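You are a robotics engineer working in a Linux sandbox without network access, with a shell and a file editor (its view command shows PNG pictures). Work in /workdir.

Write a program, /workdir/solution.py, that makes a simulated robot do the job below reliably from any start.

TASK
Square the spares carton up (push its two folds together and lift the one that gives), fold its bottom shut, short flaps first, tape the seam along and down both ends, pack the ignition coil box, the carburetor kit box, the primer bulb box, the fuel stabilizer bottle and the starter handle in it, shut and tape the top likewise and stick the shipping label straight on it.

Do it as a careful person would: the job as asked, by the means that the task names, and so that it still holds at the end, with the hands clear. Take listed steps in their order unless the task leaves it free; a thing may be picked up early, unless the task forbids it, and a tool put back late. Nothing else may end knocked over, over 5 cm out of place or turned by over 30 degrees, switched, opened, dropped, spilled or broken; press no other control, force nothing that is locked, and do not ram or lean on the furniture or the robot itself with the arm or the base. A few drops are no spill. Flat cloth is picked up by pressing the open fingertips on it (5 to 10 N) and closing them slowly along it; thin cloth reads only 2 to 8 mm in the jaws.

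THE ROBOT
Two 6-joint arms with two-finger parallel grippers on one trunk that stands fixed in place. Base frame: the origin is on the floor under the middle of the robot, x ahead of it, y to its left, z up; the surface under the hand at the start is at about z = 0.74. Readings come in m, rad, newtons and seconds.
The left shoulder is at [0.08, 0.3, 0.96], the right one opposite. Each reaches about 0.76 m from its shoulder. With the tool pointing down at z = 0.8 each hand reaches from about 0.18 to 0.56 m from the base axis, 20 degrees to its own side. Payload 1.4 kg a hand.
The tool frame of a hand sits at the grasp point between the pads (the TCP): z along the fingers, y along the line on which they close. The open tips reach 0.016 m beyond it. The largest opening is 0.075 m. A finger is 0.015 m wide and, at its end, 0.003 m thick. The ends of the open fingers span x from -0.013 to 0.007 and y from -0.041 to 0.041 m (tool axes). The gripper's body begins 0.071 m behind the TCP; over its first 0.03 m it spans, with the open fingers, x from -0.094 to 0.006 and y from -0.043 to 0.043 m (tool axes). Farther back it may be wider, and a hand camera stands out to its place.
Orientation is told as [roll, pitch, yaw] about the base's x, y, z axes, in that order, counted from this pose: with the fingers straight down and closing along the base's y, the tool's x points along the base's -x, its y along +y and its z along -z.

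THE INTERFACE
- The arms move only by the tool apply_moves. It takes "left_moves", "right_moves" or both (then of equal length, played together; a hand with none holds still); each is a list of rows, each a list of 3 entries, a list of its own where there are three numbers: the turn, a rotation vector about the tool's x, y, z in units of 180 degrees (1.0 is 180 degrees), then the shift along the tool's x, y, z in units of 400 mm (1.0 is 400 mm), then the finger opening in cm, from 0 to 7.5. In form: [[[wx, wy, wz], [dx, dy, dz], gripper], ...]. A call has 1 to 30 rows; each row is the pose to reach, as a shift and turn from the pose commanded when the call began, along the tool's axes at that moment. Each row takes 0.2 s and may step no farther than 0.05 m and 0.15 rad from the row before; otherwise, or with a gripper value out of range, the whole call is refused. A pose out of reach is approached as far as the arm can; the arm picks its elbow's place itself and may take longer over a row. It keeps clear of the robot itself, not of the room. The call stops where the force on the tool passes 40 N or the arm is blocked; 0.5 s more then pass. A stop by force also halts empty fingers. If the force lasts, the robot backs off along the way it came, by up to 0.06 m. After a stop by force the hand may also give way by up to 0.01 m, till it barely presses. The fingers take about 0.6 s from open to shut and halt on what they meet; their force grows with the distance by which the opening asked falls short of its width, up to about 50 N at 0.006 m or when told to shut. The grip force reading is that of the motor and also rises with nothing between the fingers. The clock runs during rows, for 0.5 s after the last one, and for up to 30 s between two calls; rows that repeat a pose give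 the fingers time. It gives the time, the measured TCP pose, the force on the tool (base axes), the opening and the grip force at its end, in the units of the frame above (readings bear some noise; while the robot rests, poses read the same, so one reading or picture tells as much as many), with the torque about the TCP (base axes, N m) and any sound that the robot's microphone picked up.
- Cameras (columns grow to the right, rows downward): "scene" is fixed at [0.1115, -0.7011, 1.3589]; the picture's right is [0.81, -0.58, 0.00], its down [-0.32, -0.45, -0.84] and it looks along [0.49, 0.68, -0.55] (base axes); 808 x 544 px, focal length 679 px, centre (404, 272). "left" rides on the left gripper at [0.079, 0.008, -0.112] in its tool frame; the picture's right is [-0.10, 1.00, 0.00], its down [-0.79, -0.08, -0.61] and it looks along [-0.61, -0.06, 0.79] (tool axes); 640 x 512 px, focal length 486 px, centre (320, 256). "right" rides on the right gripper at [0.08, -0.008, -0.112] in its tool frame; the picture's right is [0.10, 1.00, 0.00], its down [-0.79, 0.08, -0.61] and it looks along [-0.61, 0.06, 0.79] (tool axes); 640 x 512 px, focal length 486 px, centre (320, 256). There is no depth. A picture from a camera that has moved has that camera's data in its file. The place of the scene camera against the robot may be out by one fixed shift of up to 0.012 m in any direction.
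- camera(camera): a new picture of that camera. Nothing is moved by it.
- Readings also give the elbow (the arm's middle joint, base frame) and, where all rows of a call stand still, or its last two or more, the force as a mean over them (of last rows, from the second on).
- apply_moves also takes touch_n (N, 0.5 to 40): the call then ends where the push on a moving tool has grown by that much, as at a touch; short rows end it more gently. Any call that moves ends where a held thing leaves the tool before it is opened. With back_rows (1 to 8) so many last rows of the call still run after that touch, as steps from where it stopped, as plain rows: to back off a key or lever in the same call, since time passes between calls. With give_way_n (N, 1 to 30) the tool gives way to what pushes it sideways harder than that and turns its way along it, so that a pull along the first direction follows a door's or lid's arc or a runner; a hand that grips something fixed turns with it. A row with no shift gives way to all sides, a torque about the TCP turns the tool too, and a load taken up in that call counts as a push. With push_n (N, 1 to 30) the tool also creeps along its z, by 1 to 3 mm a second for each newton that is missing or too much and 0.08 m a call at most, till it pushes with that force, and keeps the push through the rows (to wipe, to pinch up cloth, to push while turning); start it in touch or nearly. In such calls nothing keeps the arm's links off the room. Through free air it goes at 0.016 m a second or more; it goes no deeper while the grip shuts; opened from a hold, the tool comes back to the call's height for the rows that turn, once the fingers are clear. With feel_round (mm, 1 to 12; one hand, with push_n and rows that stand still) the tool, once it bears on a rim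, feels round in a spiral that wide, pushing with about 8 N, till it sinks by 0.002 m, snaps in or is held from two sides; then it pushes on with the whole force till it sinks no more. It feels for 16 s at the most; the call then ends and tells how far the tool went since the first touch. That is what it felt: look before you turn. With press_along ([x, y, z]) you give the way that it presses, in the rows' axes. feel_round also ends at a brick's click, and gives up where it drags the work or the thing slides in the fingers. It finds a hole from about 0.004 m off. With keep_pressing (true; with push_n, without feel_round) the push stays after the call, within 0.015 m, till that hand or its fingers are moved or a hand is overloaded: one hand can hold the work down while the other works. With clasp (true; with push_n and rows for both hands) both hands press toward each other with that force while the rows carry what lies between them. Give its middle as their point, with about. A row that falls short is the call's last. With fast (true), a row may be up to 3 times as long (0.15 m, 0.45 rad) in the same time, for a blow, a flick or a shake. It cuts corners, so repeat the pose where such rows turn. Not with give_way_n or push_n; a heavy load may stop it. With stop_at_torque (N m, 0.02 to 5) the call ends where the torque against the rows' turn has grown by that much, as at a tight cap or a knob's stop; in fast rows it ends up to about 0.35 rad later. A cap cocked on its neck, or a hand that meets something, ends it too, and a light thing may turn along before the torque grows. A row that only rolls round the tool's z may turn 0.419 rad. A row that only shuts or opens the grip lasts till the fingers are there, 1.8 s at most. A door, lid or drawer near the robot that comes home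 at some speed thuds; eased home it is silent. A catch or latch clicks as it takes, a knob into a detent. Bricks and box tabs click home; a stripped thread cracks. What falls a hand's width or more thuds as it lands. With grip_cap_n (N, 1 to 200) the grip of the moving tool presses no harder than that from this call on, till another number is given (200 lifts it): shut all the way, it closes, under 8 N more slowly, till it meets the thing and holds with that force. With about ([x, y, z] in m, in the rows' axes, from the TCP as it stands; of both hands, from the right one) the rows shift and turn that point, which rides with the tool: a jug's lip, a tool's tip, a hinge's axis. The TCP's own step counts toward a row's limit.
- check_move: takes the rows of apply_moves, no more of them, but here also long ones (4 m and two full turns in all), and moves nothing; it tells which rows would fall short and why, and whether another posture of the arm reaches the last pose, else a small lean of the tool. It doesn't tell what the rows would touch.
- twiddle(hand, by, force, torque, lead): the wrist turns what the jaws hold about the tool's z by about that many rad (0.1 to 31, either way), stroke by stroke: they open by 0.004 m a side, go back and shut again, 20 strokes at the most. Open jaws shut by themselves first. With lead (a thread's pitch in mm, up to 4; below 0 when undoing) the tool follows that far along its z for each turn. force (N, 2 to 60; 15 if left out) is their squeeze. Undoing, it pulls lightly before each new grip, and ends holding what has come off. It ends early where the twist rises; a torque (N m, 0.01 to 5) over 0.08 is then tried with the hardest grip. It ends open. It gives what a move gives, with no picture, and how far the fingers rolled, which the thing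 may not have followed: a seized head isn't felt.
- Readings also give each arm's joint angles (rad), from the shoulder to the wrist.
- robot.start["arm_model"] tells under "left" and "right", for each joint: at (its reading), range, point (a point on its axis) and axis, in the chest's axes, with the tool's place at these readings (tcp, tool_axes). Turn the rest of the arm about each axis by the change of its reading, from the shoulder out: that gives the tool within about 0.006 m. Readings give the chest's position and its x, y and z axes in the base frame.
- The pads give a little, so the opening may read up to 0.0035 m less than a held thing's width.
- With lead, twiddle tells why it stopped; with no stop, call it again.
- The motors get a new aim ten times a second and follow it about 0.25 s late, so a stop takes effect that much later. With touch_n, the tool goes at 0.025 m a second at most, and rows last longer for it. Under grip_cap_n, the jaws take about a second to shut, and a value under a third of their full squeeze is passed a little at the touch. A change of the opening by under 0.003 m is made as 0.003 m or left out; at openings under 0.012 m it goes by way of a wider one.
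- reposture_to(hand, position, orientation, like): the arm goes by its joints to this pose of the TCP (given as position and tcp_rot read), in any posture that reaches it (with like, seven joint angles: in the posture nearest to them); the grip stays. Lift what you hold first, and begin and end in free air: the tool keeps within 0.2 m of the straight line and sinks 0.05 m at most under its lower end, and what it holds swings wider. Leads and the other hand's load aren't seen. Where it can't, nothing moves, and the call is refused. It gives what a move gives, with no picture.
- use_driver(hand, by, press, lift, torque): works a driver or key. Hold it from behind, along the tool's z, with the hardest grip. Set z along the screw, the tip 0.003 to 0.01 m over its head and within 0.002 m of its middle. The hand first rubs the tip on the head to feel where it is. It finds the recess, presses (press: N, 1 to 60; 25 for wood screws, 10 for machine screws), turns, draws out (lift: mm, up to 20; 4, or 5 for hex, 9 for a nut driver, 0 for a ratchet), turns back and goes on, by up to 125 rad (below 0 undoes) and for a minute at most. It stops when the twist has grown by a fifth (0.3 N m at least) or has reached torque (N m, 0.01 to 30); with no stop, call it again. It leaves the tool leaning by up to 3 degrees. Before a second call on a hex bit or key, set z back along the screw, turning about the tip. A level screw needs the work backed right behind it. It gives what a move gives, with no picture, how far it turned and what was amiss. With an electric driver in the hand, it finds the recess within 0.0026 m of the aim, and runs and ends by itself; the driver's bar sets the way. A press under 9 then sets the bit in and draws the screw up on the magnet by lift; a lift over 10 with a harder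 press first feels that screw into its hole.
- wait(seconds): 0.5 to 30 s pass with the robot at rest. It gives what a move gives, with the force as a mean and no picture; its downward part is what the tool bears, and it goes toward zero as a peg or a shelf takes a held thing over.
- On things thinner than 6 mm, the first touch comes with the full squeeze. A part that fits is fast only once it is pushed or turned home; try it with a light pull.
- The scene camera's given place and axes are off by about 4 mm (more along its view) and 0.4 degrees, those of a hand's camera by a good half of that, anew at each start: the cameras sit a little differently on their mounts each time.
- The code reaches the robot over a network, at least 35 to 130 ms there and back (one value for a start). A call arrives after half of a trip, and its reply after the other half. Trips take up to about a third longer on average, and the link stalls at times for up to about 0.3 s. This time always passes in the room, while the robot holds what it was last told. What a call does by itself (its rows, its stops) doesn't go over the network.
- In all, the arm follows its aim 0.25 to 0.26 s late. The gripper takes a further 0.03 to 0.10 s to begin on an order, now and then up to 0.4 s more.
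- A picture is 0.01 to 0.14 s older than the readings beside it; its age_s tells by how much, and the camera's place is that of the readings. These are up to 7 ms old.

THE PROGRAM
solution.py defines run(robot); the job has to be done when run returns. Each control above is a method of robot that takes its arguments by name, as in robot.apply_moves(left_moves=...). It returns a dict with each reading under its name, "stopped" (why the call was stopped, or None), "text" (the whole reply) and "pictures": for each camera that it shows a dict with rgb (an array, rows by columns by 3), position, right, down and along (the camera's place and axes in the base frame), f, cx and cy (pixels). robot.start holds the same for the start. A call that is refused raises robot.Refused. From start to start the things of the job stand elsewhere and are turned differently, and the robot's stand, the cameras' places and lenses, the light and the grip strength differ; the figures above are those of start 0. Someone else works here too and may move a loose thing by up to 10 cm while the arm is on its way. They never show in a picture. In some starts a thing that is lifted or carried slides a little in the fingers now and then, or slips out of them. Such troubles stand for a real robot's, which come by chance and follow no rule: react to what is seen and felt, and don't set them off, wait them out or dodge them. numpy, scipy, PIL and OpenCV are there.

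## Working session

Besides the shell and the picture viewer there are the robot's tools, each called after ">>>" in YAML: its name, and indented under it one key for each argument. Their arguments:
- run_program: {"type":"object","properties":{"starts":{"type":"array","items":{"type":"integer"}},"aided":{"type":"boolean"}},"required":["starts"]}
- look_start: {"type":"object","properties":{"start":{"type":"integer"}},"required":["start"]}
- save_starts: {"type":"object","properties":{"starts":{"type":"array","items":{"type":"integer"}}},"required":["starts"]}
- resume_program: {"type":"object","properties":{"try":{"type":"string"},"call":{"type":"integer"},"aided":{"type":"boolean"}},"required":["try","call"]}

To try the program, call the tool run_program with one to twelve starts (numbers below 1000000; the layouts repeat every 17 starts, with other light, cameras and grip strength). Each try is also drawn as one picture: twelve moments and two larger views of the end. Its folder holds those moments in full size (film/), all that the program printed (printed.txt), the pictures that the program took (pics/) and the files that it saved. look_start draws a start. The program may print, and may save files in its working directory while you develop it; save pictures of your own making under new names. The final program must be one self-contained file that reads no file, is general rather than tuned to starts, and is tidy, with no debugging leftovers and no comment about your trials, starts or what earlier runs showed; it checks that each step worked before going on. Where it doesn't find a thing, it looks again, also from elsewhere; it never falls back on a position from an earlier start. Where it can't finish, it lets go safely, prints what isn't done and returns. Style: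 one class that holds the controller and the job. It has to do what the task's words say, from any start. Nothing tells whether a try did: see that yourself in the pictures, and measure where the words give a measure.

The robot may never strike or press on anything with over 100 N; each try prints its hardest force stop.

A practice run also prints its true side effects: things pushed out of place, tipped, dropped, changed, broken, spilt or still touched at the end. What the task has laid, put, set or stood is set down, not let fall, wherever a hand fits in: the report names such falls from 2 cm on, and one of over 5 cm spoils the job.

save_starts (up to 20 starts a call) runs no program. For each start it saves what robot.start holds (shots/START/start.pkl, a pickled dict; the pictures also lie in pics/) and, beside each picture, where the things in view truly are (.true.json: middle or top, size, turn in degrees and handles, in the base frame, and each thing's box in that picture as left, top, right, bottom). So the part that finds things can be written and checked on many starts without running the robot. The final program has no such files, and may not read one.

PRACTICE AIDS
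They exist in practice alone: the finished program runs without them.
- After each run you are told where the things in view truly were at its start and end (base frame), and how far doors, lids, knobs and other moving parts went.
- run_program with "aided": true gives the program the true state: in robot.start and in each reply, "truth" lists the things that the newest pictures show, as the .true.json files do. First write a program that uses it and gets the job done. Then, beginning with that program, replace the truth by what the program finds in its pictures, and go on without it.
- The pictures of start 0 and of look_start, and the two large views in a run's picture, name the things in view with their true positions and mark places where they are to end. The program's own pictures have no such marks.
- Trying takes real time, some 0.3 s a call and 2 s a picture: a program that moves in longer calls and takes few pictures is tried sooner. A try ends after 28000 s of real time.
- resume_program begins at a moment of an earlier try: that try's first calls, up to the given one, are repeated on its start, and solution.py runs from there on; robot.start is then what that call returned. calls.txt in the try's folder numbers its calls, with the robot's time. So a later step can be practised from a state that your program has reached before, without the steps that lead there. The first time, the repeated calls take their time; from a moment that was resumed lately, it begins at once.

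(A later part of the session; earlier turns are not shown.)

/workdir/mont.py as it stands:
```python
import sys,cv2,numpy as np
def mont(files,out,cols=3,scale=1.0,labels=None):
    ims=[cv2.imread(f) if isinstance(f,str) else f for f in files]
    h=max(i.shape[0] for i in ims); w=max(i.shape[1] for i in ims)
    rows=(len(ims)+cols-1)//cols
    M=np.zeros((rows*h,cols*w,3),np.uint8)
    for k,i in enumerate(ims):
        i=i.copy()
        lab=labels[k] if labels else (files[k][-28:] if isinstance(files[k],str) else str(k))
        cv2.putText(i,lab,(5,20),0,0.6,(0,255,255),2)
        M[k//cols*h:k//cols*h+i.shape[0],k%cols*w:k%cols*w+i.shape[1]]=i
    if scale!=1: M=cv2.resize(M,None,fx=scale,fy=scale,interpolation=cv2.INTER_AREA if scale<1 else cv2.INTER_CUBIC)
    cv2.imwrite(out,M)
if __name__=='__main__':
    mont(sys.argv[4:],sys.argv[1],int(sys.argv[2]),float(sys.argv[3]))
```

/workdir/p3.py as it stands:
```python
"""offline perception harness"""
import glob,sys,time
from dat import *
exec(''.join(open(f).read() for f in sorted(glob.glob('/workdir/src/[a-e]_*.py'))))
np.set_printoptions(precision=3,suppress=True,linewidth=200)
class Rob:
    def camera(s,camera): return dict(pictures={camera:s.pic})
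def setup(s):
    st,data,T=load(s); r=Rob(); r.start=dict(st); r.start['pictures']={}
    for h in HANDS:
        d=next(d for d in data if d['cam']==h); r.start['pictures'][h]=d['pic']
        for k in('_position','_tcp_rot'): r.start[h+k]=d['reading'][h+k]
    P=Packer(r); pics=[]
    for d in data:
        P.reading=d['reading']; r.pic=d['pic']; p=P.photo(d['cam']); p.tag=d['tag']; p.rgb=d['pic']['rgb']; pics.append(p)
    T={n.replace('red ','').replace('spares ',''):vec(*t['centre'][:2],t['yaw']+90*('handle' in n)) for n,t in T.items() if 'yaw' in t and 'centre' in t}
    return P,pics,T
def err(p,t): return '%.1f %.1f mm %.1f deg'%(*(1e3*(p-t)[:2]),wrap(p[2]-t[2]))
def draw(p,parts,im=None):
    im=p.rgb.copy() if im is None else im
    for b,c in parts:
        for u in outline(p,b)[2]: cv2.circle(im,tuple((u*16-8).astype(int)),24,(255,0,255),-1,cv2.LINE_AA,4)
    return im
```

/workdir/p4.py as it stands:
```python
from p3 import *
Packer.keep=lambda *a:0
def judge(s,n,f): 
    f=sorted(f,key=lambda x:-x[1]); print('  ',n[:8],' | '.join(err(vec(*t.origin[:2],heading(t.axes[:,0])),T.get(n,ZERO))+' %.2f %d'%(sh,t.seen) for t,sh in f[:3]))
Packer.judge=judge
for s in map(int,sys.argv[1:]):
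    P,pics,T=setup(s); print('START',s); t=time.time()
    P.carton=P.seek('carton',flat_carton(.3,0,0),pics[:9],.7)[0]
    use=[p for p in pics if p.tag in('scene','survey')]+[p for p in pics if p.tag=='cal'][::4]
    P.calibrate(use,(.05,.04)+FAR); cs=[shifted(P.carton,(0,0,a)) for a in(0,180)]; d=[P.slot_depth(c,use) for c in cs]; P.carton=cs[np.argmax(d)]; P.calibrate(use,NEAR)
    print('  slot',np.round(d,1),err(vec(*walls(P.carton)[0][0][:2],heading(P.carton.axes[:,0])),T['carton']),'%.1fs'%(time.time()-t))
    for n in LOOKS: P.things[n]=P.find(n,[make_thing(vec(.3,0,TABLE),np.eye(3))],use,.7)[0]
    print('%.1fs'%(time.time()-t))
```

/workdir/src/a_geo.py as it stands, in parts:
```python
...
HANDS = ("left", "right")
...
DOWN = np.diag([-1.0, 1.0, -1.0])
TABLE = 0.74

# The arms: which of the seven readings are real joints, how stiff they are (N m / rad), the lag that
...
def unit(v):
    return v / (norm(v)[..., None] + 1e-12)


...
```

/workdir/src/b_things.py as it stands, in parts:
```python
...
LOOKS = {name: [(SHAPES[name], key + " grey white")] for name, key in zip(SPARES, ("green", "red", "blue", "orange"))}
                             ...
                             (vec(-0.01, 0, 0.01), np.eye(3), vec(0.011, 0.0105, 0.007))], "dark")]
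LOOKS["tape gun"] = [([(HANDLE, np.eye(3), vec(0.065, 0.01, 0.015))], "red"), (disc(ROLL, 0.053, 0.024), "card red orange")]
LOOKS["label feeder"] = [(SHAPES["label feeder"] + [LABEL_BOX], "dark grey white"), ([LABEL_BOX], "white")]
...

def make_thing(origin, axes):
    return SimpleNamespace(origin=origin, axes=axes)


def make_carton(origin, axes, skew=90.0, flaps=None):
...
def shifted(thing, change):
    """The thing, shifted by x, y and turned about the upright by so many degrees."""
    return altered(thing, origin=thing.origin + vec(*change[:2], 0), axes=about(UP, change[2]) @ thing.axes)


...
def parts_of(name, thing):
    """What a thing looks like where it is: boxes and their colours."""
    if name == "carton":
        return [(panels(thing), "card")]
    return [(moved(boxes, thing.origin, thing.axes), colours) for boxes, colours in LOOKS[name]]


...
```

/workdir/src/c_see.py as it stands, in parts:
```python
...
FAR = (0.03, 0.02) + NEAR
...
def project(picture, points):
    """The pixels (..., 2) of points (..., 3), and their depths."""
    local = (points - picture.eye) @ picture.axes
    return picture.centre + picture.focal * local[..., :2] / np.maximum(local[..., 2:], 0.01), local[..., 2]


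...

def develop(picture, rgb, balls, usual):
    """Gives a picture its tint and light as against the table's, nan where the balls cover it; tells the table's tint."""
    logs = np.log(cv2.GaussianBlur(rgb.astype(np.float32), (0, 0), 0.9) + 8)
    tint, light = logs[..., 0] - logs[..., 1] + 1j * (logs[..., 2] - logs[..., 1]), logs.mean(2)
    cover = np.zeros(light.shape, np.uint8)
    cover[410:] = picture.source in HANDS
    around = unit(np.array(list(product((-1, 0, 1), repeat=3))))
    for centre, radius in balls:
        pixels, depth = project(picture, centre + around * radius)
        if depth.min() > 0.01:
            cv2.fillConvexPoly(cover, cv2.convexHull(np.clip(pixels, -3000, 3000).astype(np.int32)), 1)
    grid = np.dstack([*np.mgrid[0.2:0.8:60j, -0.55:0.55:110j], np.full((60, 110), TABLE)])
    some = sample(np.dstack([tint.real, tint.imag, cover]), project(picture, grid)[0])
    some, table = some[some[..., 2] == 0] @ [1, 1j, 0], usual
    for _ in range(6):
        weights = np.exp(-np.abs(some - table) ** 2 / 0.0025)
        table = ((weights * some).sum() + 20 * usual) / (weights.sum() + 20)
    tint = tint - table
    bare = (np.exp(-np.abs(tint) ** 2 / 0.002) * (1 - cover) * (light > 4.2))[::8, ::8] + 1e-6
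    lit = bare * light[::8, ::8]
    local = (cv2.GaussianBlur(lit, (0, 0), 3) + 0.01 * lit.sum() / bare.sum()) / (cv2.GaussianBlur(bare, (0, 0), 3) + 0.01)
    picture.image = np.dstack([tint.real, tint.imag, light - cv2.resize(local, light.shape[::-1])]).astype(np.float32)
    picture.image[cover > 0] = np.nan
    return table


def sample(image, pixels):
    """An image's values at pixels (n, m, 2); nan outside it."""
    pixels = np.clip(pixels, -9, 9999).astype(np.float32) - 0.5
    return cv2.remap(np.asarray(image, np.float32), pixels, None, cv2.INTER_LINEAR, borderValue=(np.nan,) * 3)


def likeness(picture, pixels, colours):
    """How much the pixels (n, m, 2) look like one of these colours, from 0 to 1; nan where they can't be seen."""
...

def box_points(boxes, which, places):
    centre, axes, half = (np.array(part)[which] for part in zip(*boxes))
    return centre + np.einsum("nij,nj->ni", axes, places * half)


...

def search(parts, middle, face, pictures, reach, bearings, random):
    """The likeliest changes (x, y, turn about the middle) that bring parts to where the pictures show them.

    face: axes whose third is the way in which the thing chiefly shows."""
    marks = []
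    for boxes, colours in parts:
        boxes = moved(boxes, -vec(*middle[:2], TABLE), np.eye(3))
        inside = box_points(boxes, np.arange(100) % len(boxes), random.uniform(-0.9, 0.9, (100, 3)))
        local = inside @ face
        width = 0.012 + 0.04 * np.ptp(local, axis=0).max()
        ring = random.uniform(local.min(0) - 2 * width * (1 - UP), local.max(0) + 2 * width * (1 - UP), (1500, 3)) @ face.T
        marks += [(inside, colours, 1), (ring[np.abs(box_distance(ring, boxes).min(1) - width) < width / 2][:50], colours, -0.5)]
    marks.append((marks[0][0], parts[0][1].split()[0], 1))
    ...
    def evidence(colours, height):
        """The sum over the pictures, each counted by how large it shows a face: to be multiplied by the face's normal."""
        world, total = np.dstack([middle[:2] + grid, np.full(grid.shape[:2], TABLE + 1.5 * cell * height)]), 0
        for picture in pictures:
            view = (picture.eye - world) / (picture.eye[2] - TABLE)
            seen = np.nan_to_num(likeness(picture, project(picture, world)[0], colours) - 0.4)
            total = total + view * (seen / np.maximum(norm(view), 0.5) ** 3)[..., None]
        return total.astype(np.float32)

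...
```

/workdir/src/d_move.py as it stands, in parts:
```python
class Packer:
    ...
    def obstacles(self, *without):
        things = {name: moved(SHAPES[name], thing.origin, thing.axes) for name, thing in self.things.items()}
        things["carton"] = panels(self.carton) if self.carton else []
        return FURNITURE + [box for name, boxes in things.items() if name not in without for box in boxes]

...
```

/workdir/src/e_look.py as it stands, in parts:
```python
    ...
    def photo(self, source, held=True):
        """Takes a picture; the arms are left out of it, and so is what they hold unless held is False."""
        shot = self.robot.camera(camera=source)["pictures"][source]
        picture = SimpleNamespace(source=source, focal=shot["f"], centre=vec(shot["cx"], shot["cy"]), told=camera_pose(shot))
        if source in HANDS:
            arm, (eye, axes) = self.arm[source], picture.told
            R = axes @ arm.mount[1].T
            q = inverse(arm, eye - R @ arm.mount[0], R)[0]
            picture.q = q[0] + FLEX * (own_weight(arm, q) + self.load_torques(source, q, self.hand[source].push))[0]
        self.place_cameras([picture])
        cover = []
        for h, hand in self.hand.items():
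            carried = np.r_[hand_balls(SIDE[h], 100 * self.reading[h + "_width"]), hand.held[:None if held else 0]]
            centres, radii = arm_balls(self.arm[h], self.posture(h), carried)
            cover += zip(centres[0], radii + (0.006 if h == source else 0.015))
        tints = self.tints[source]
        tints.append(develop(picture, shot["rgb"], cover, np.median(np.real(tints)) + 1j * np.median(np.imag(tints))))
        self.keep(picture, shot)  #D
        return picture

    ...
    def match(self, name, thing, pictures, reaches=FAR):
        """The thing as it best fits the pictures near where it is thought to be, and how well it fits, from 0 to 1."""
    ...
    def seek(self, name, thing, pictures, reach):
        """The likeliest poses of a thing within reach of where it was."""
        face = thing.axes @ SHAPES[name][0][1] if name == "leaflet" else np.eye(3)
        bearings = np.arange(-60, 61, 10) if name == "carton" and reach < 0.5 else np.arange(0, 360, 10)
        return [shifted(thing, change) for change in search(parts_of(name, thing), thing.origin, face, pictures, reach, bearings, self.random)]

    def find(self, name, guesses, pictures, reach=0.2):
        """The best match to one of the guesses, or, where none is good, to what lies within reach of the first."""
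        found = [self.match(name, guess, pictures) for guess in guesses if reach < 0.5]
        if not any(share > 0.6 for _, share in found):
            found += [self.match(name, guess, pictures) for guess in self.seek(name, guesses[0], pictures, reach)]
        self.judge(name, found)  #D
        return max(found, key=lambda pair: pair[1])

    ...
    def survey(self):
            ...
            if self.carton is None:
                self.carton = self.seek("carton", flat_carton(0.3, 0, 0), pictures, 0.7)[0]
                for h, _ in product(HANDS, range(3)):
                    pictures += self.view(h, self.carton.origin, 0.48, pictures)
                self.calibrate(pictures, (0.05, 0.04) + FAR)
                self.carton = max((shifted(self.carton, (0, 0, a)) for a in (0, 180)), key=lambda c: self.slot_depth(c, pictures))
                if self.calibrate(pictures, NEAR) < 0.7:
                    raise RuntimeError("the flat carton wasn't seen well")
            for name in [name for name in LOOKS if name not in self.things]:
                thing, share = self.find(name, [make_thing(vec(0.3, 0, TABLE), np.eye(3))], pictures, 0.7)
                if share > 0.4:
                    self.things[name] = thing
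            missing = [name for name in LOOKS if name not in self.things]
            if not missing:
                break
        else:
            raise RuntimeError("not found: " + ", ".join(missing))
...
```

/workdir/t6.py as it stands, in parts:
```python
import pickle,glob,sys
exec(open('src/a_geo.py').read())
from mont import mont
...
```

```bash
cd /workdir && df -h . | tail -1; du -sh runs; ls runs/068_start3 runs/068_start3/pics | head -30; head -5 runs/040_start0/calls.txt; ls runs/040_start0/pics | head -8
python3 - <<'E'
s=open('src/c_see.py').read()
a=s.index("    cover = np.zeros(light.shape"); b=s.index("    grid = np.dstack([*np.mgrid")
s=s[:a]+'''    cover = shadow(picture, hulls)
    cover[410:] |= picture.source in HANDS
'''+s[b:]
s=s.replace('''def develop(picture, rgb, balls, usual):
    """Gives a picture its tint and light as against the table's, nan where the balls cover it; tells the table's tint."""''','''def shadow(picture, hulls):
    """The pixels that convex bodies cover, each given by its corners."""
    cover = np.zeros((2 * picture.centre[::-1]).astype(int), np.uint8)
    for corners in hulls:
        pixels, depth = project(picture, corners)
        if depth.min() > 0.01:
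            cv2.fillConvexPoly(cover, cv2.convexHull(np.clip(pixels, -9000, 9000).astype(np.int32)), 1)
    return cover


def develop(picture, rgb, hulls, usual):
    """Gives a picture its tint and light as against the table's, nan where the hulls cover it; tells the table's tint."""''')
s=s.replace("def search(parts, middle, face, pictures, reach, bearings, random):","def search(parts, middle, face, pictures, others, reach, bearings, random):")
s=s.replace('''    face: axes whose third is the way in which the thing chiefly shows."""
    marks = []''','''    face: axes whose third is the way in which the thing chiefly shows. What the other boxes cover doesn't count."""
    marks, free = [], [1 - shadow(picture, [c + (CUBE * (half + 0.004)) @ R.T for c, R, half in others]) for picture in pictures]''')
s=s.replace('''        for picture in pictures:
            view = (picture.eye - world) / (picture.eye[2] - TABLE)
            seen = np.nan_to_num(likeness(picture, project(picture, world)[0], colours) - 0.4)
''','''        for picture, mask in zip(pictures, free):
            view, pixels = (picture.eye - world) / (picture.eye[2] - TABLE), project(picture, world)[0]
            seen = np.nan_to_num((likeness(picture, pixels, colours) - 0.4) * sample(mask, pixels))
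''')
s=s.replace('''def box_points(''','''def box_points(''')
open('src/c_see.py','w').write(s)
s=open('src/a_geo.py').read()
s=s.replace("TABLE = 0.74\n","CUBE = np.array(list(product((-1, 0, 1), repeat=3)))\nTABLE = 0.74\n")
open('src/a_geo.py','w').write(s)
s=open('src/e_look.py').read()
s=s.replace("            cover += zip(centres[0], radii + (0.006 if h == source else 0.015))","            cover += list(centres[0][:, None] + (radii + (0.006 if h == source else 0.015))[:, None, None] * unit(CUBE))")
s=s.replace('''        return [shifted(thing, change) for change in search(parts_of(name, thing), thing.origin, face, pictures, reach, bearings, self.random)]''',
'''        changes = search(parts_of(name, thing), thing.origin, face, pictures, self.obstacles(name, "unknown")[1:], reach, bearings, self.random)
        return [shifted(thing, change) for change in changes]''')
s=s.replace("[self.match(name, guess, pictures) for guess in self.seek(name, guesses[0], pictures, reach)]","[self.match(name, guess, pictures, (0.08, 0.05) * (name == \"leaflet\") + FAR)\n                      for guess in self.seek(name, guesses[0], pictures, reach)]")
s=s.replace("for name in [name for name in LOOKS if name not in self.things]:","for name in [name for name in LOOKS if name not in self.things][::-1]:")
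s=s.replace("self.keep(picture, shot)","self.keep(picture, cover)")
open('src/e_look.py','w').write(s)
s=open('src/b_things.py').read()
a=s.index('LOOKS["tape gun"]'); b=s.index('\n\n\ndef make_thing')
L=s[a:b].split('\n'); s=s[:a]+'\n'.join([L[2],L[1],L[0]])+s[b:]
open('src/b_things.py','w').write(s)
E
sed -i 's/for n in LOOKS: P.things/for n in list(LOOKS)[::-1]: P.things/' p4.py;  python3 p4.py 0 9 13 15 2>&1 | sed 's/  */ /g;s/ mm//g;s/ deg//g' | cut -c1-75
```

```text
/dev/vda        252G  3.3G   78G   4% /
1.5G	runs
runs/068_start3:
calls.txt
film
film.png
log.txt
pics
printed.txt
s49_see_left.jpg
s49_see_right.jpg
s49_see_scene.jpg
s50_held_scene.jpg
s51_touch_scene.jpg
s52_half_scene.jpg
s53_see_left.jpg
s53_see_right.jpg
s53_see_scene.jpg
s54_see_left.jpg
s54_see_right.jpg
s54_see_scene.jpg
s55_end_left.jpg
s56_end_right.jpg
s57_label_right.jpg
s57_label_scene.jpg
s58_fin_scene.jpg
s59_end_left.jpg
solution.py
states.pkl

runs/068_start3/pics:
457_scene.json
1 2.0 s apply_moves
2 5.2 s apply_moves
3 5.2 s camera
4 8.2 s apply_moves
5 8.3 s camera
000_left.json
000_left.png
000_right.json
000_right.png
000_scene.json
000_scene.png
004_scene.json
004_scene.png
START 0
 calibrated 13 0.97
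 calibrated 13 0.97
 slot [ 1.2 55.4] -7.2 1.4 0.8 1.0s
 tape gun -4.2 0.9 -0.5 0.73 256 | -4.3 0.8 -0.4 0.73 256 | 18.9 -172.2 179
 label fe -3.0 2.3 -1.2 0.62 229 | -49.5 -20.0 178.5 0.36 237 | -7.2 11.0 2
 leaflet -3.1 3.7 1.0 0.69 237 | -2.9 3.9 1.1 0.69 237 | -77.2 -2.9 -31.6 0
 starter -8.3 0.6 0.8 0.46 61 | -6.4 -6.3 127.7 0.33 63 | -1.9 6.9 -149.1 0
 primer b -8.2 2.7 -179.5 0.83 130 | -8.2 2.7 0.5 0.83 130 | -12.8 3.4 83.0
 ignition -10.5 -0.0 1.0 0.86 76 | -10.3 -0.1 -178.1 0.83 76 | -10.4 0.0 -1
 fuel sta -3.8 -2.6 -1.0 0.60 167 | 15.8 -4.1 179.7 0.49 166 | -5.0 -2.2 16
 carburet -8.9 0.5 0.5 0.90 146 | -8.9 0.5 -179.5 0.90 146 | -8.9 0.6 1.0 0
6.9s
START 9
 calibrated 13 0.99
 calibrated 13 0.99
 slot [111.3 2.3] -2.4 2.2 -0.4 1.0s
 tape gun -4.9 2.0 -0.6 0.85 170 | -4.8 2.0 -0.6 0.85 170 | 43.3 -72.9 -169
 label fe -4.1 1.3 -1.7 0.64 143 | -54.9 -8.3 179.4 0.48 151 | -5.3 2.1 35.
 leaflet 878.4 48.1 -88.6 0.57 176 | 836.0 63.0 -75.8 0.18 196 | 801.7 150.
 starter -335.1 -269.5 -53.9 0.23 124 | -329.4 -272.8 153.1 0.15 113 | -330
 primer b -287.5 -139.9 96.0 0.00 144 | -287.5 -139.9 146.0 0.00 154 | -295
 ignition -3.0 2.3 -179.9 0.91 98 | -3.0 2.3 0.1 0.91 98 | -3.0 2.1 1.0 0.9
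 fuel sta -3.3 0.7 13.3 0.68 77 | -0.5 -6.8 166.1 0.49 77 | -245.4 -279.3 -
 carburet 0.0 1.9 -179.7 0.89 82 | 0.1 1.8 -0.6 0.87 82 | 0.3 1.9 178.8 0.8
7.0s
START 13
 calibrated 13 0.93
 calibrated 13 0.98
 slot [ 2.7 57.6] -4.7 1.1 1.3 1.1s
 tape gun -4.3 -3.6 0.4 0.63 277 | -4.4 -3.5 0.4 0.63 277 | -4.4 -9.1 0.2 0
 label fe -0.4 1.5 1.0 0.59 335 | -50.6 9.8 -179.3 0.37 350 | -5.7 -17.2 -5
 leaflet -3.7 6.1 0.7 0.71 231 | -3.7 6.0 0.7 0.71 231 | 9.6 -149.2 1.1 0.5
 starter -269.3 -258.6 -5.0 0.00 0 | -269.3 -258.6 115.0 0.00 0 | -228.8 -4
 primer b -9.2 1.7 177.0 0.73 28 | -0.7 5.0 -39.4 0.53 27 | 0.0 2.6 120.9 0
 ignition -5.6 1.8 179.9 0.99 78 | -5.6 1.8 -0.1 0.99 78 | -5.7 -0.4 -56.8 
 fuel sta -4.4 2.1 1.1 0.76 228 | -4.4 2.2 1.5 0.76 228 | 0.4 21.2 -179.3 0
 carburet -7.7 -1.2 -179.6 0.68 34 | -4.4 -2.4 -8.5 0.61 33 | -15.4 3.1 15.
6.3s
START 15
 calibrated 12 0.95
 calibrated 12 0.95
 slot [83.5 4.7] -2.4 0.4 0.9 1.0s
 tape gun 541.8 -29.8 14.9 0.18 255 | 516.9 29.0 -90.1 0.12 345 | 630.7 637
 label fe -1.5 1.6 -0.6 0.75 155 | -21.4 49.5 179.6 0.66 109 | -14.5 45.4 8
 leaflet -3.3 -4.0 0.4 0.49 292 | 2.5 -111.7 34.3 0.13 199 | -5.6 -77.4 -22
 starter -0.5 3.1 0.7 0.45 53 | 1.6 7.7 141.3 0.34 50 | -12.7 -4.3 -141.5 0
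 primer b -1.2 -0.3 179.4 0.84 70 | -1.3 -0.4 -3.5 0.78 69 | -2.9 5.7 -87.5
 ignition -1.8 1.2 179.6 1.00 108 | -1.8 1.2 -0.6 1.00 108 | -1.7 1.3 0.1 0
 fuel sta 1.1 1.3 -1.3 0.71 95 | 10.4 16.9 177.3 0.66 92 | 10.0 17.0 -179.5
 carburet -4.3 1.5 179.8 0.70 133 | -4.2 1.6 -0.8 0.69 132 | -4.2 1.6 179.2
6.9s
```

```bash
cd /workdir; wc -l src/*.py; cat b2.sh lg.sh m.sh
```

```text
  212 src/a_geo.py
  165 src/b_things.py
  209 src/c_see.py
  313 src/d_move.py
  201 src/e_look.py
   73 src/f_square.py
  201 src/g_job.py
  138 src/h_tape.py
  142 src/i_pack.py
  123 src/z_dev.py
 1777 total
#!/bin/bash
cat src/[a-y]_*.py src/z_dev.py "$@" > solution.py; python3 -m py_compile solution.py
#!/bin/bash
# ./lg.sh [exclude-regex] : compact log of the last run
d=$(ls -d runs/* | sort | tail -1); grep -v "  #.*pt${1:+\\|$1}" $d/log.txt | sed 's/array//g;s/np.float64//g;s/  */ /g' | cut -c1-${2:-140}
#!/bin/bash
d=$(ls -d runs/* | sort | tail -1); python3 -c "import cv2,numpy;cv2.imwrite('v/a.png',numpy.zeros((8,8,3),'u1'))"; python3 mont.py v/a.png $1 $2 $d/${3:-s}*${4}.jpg 2>/dev/null; echo $d
```

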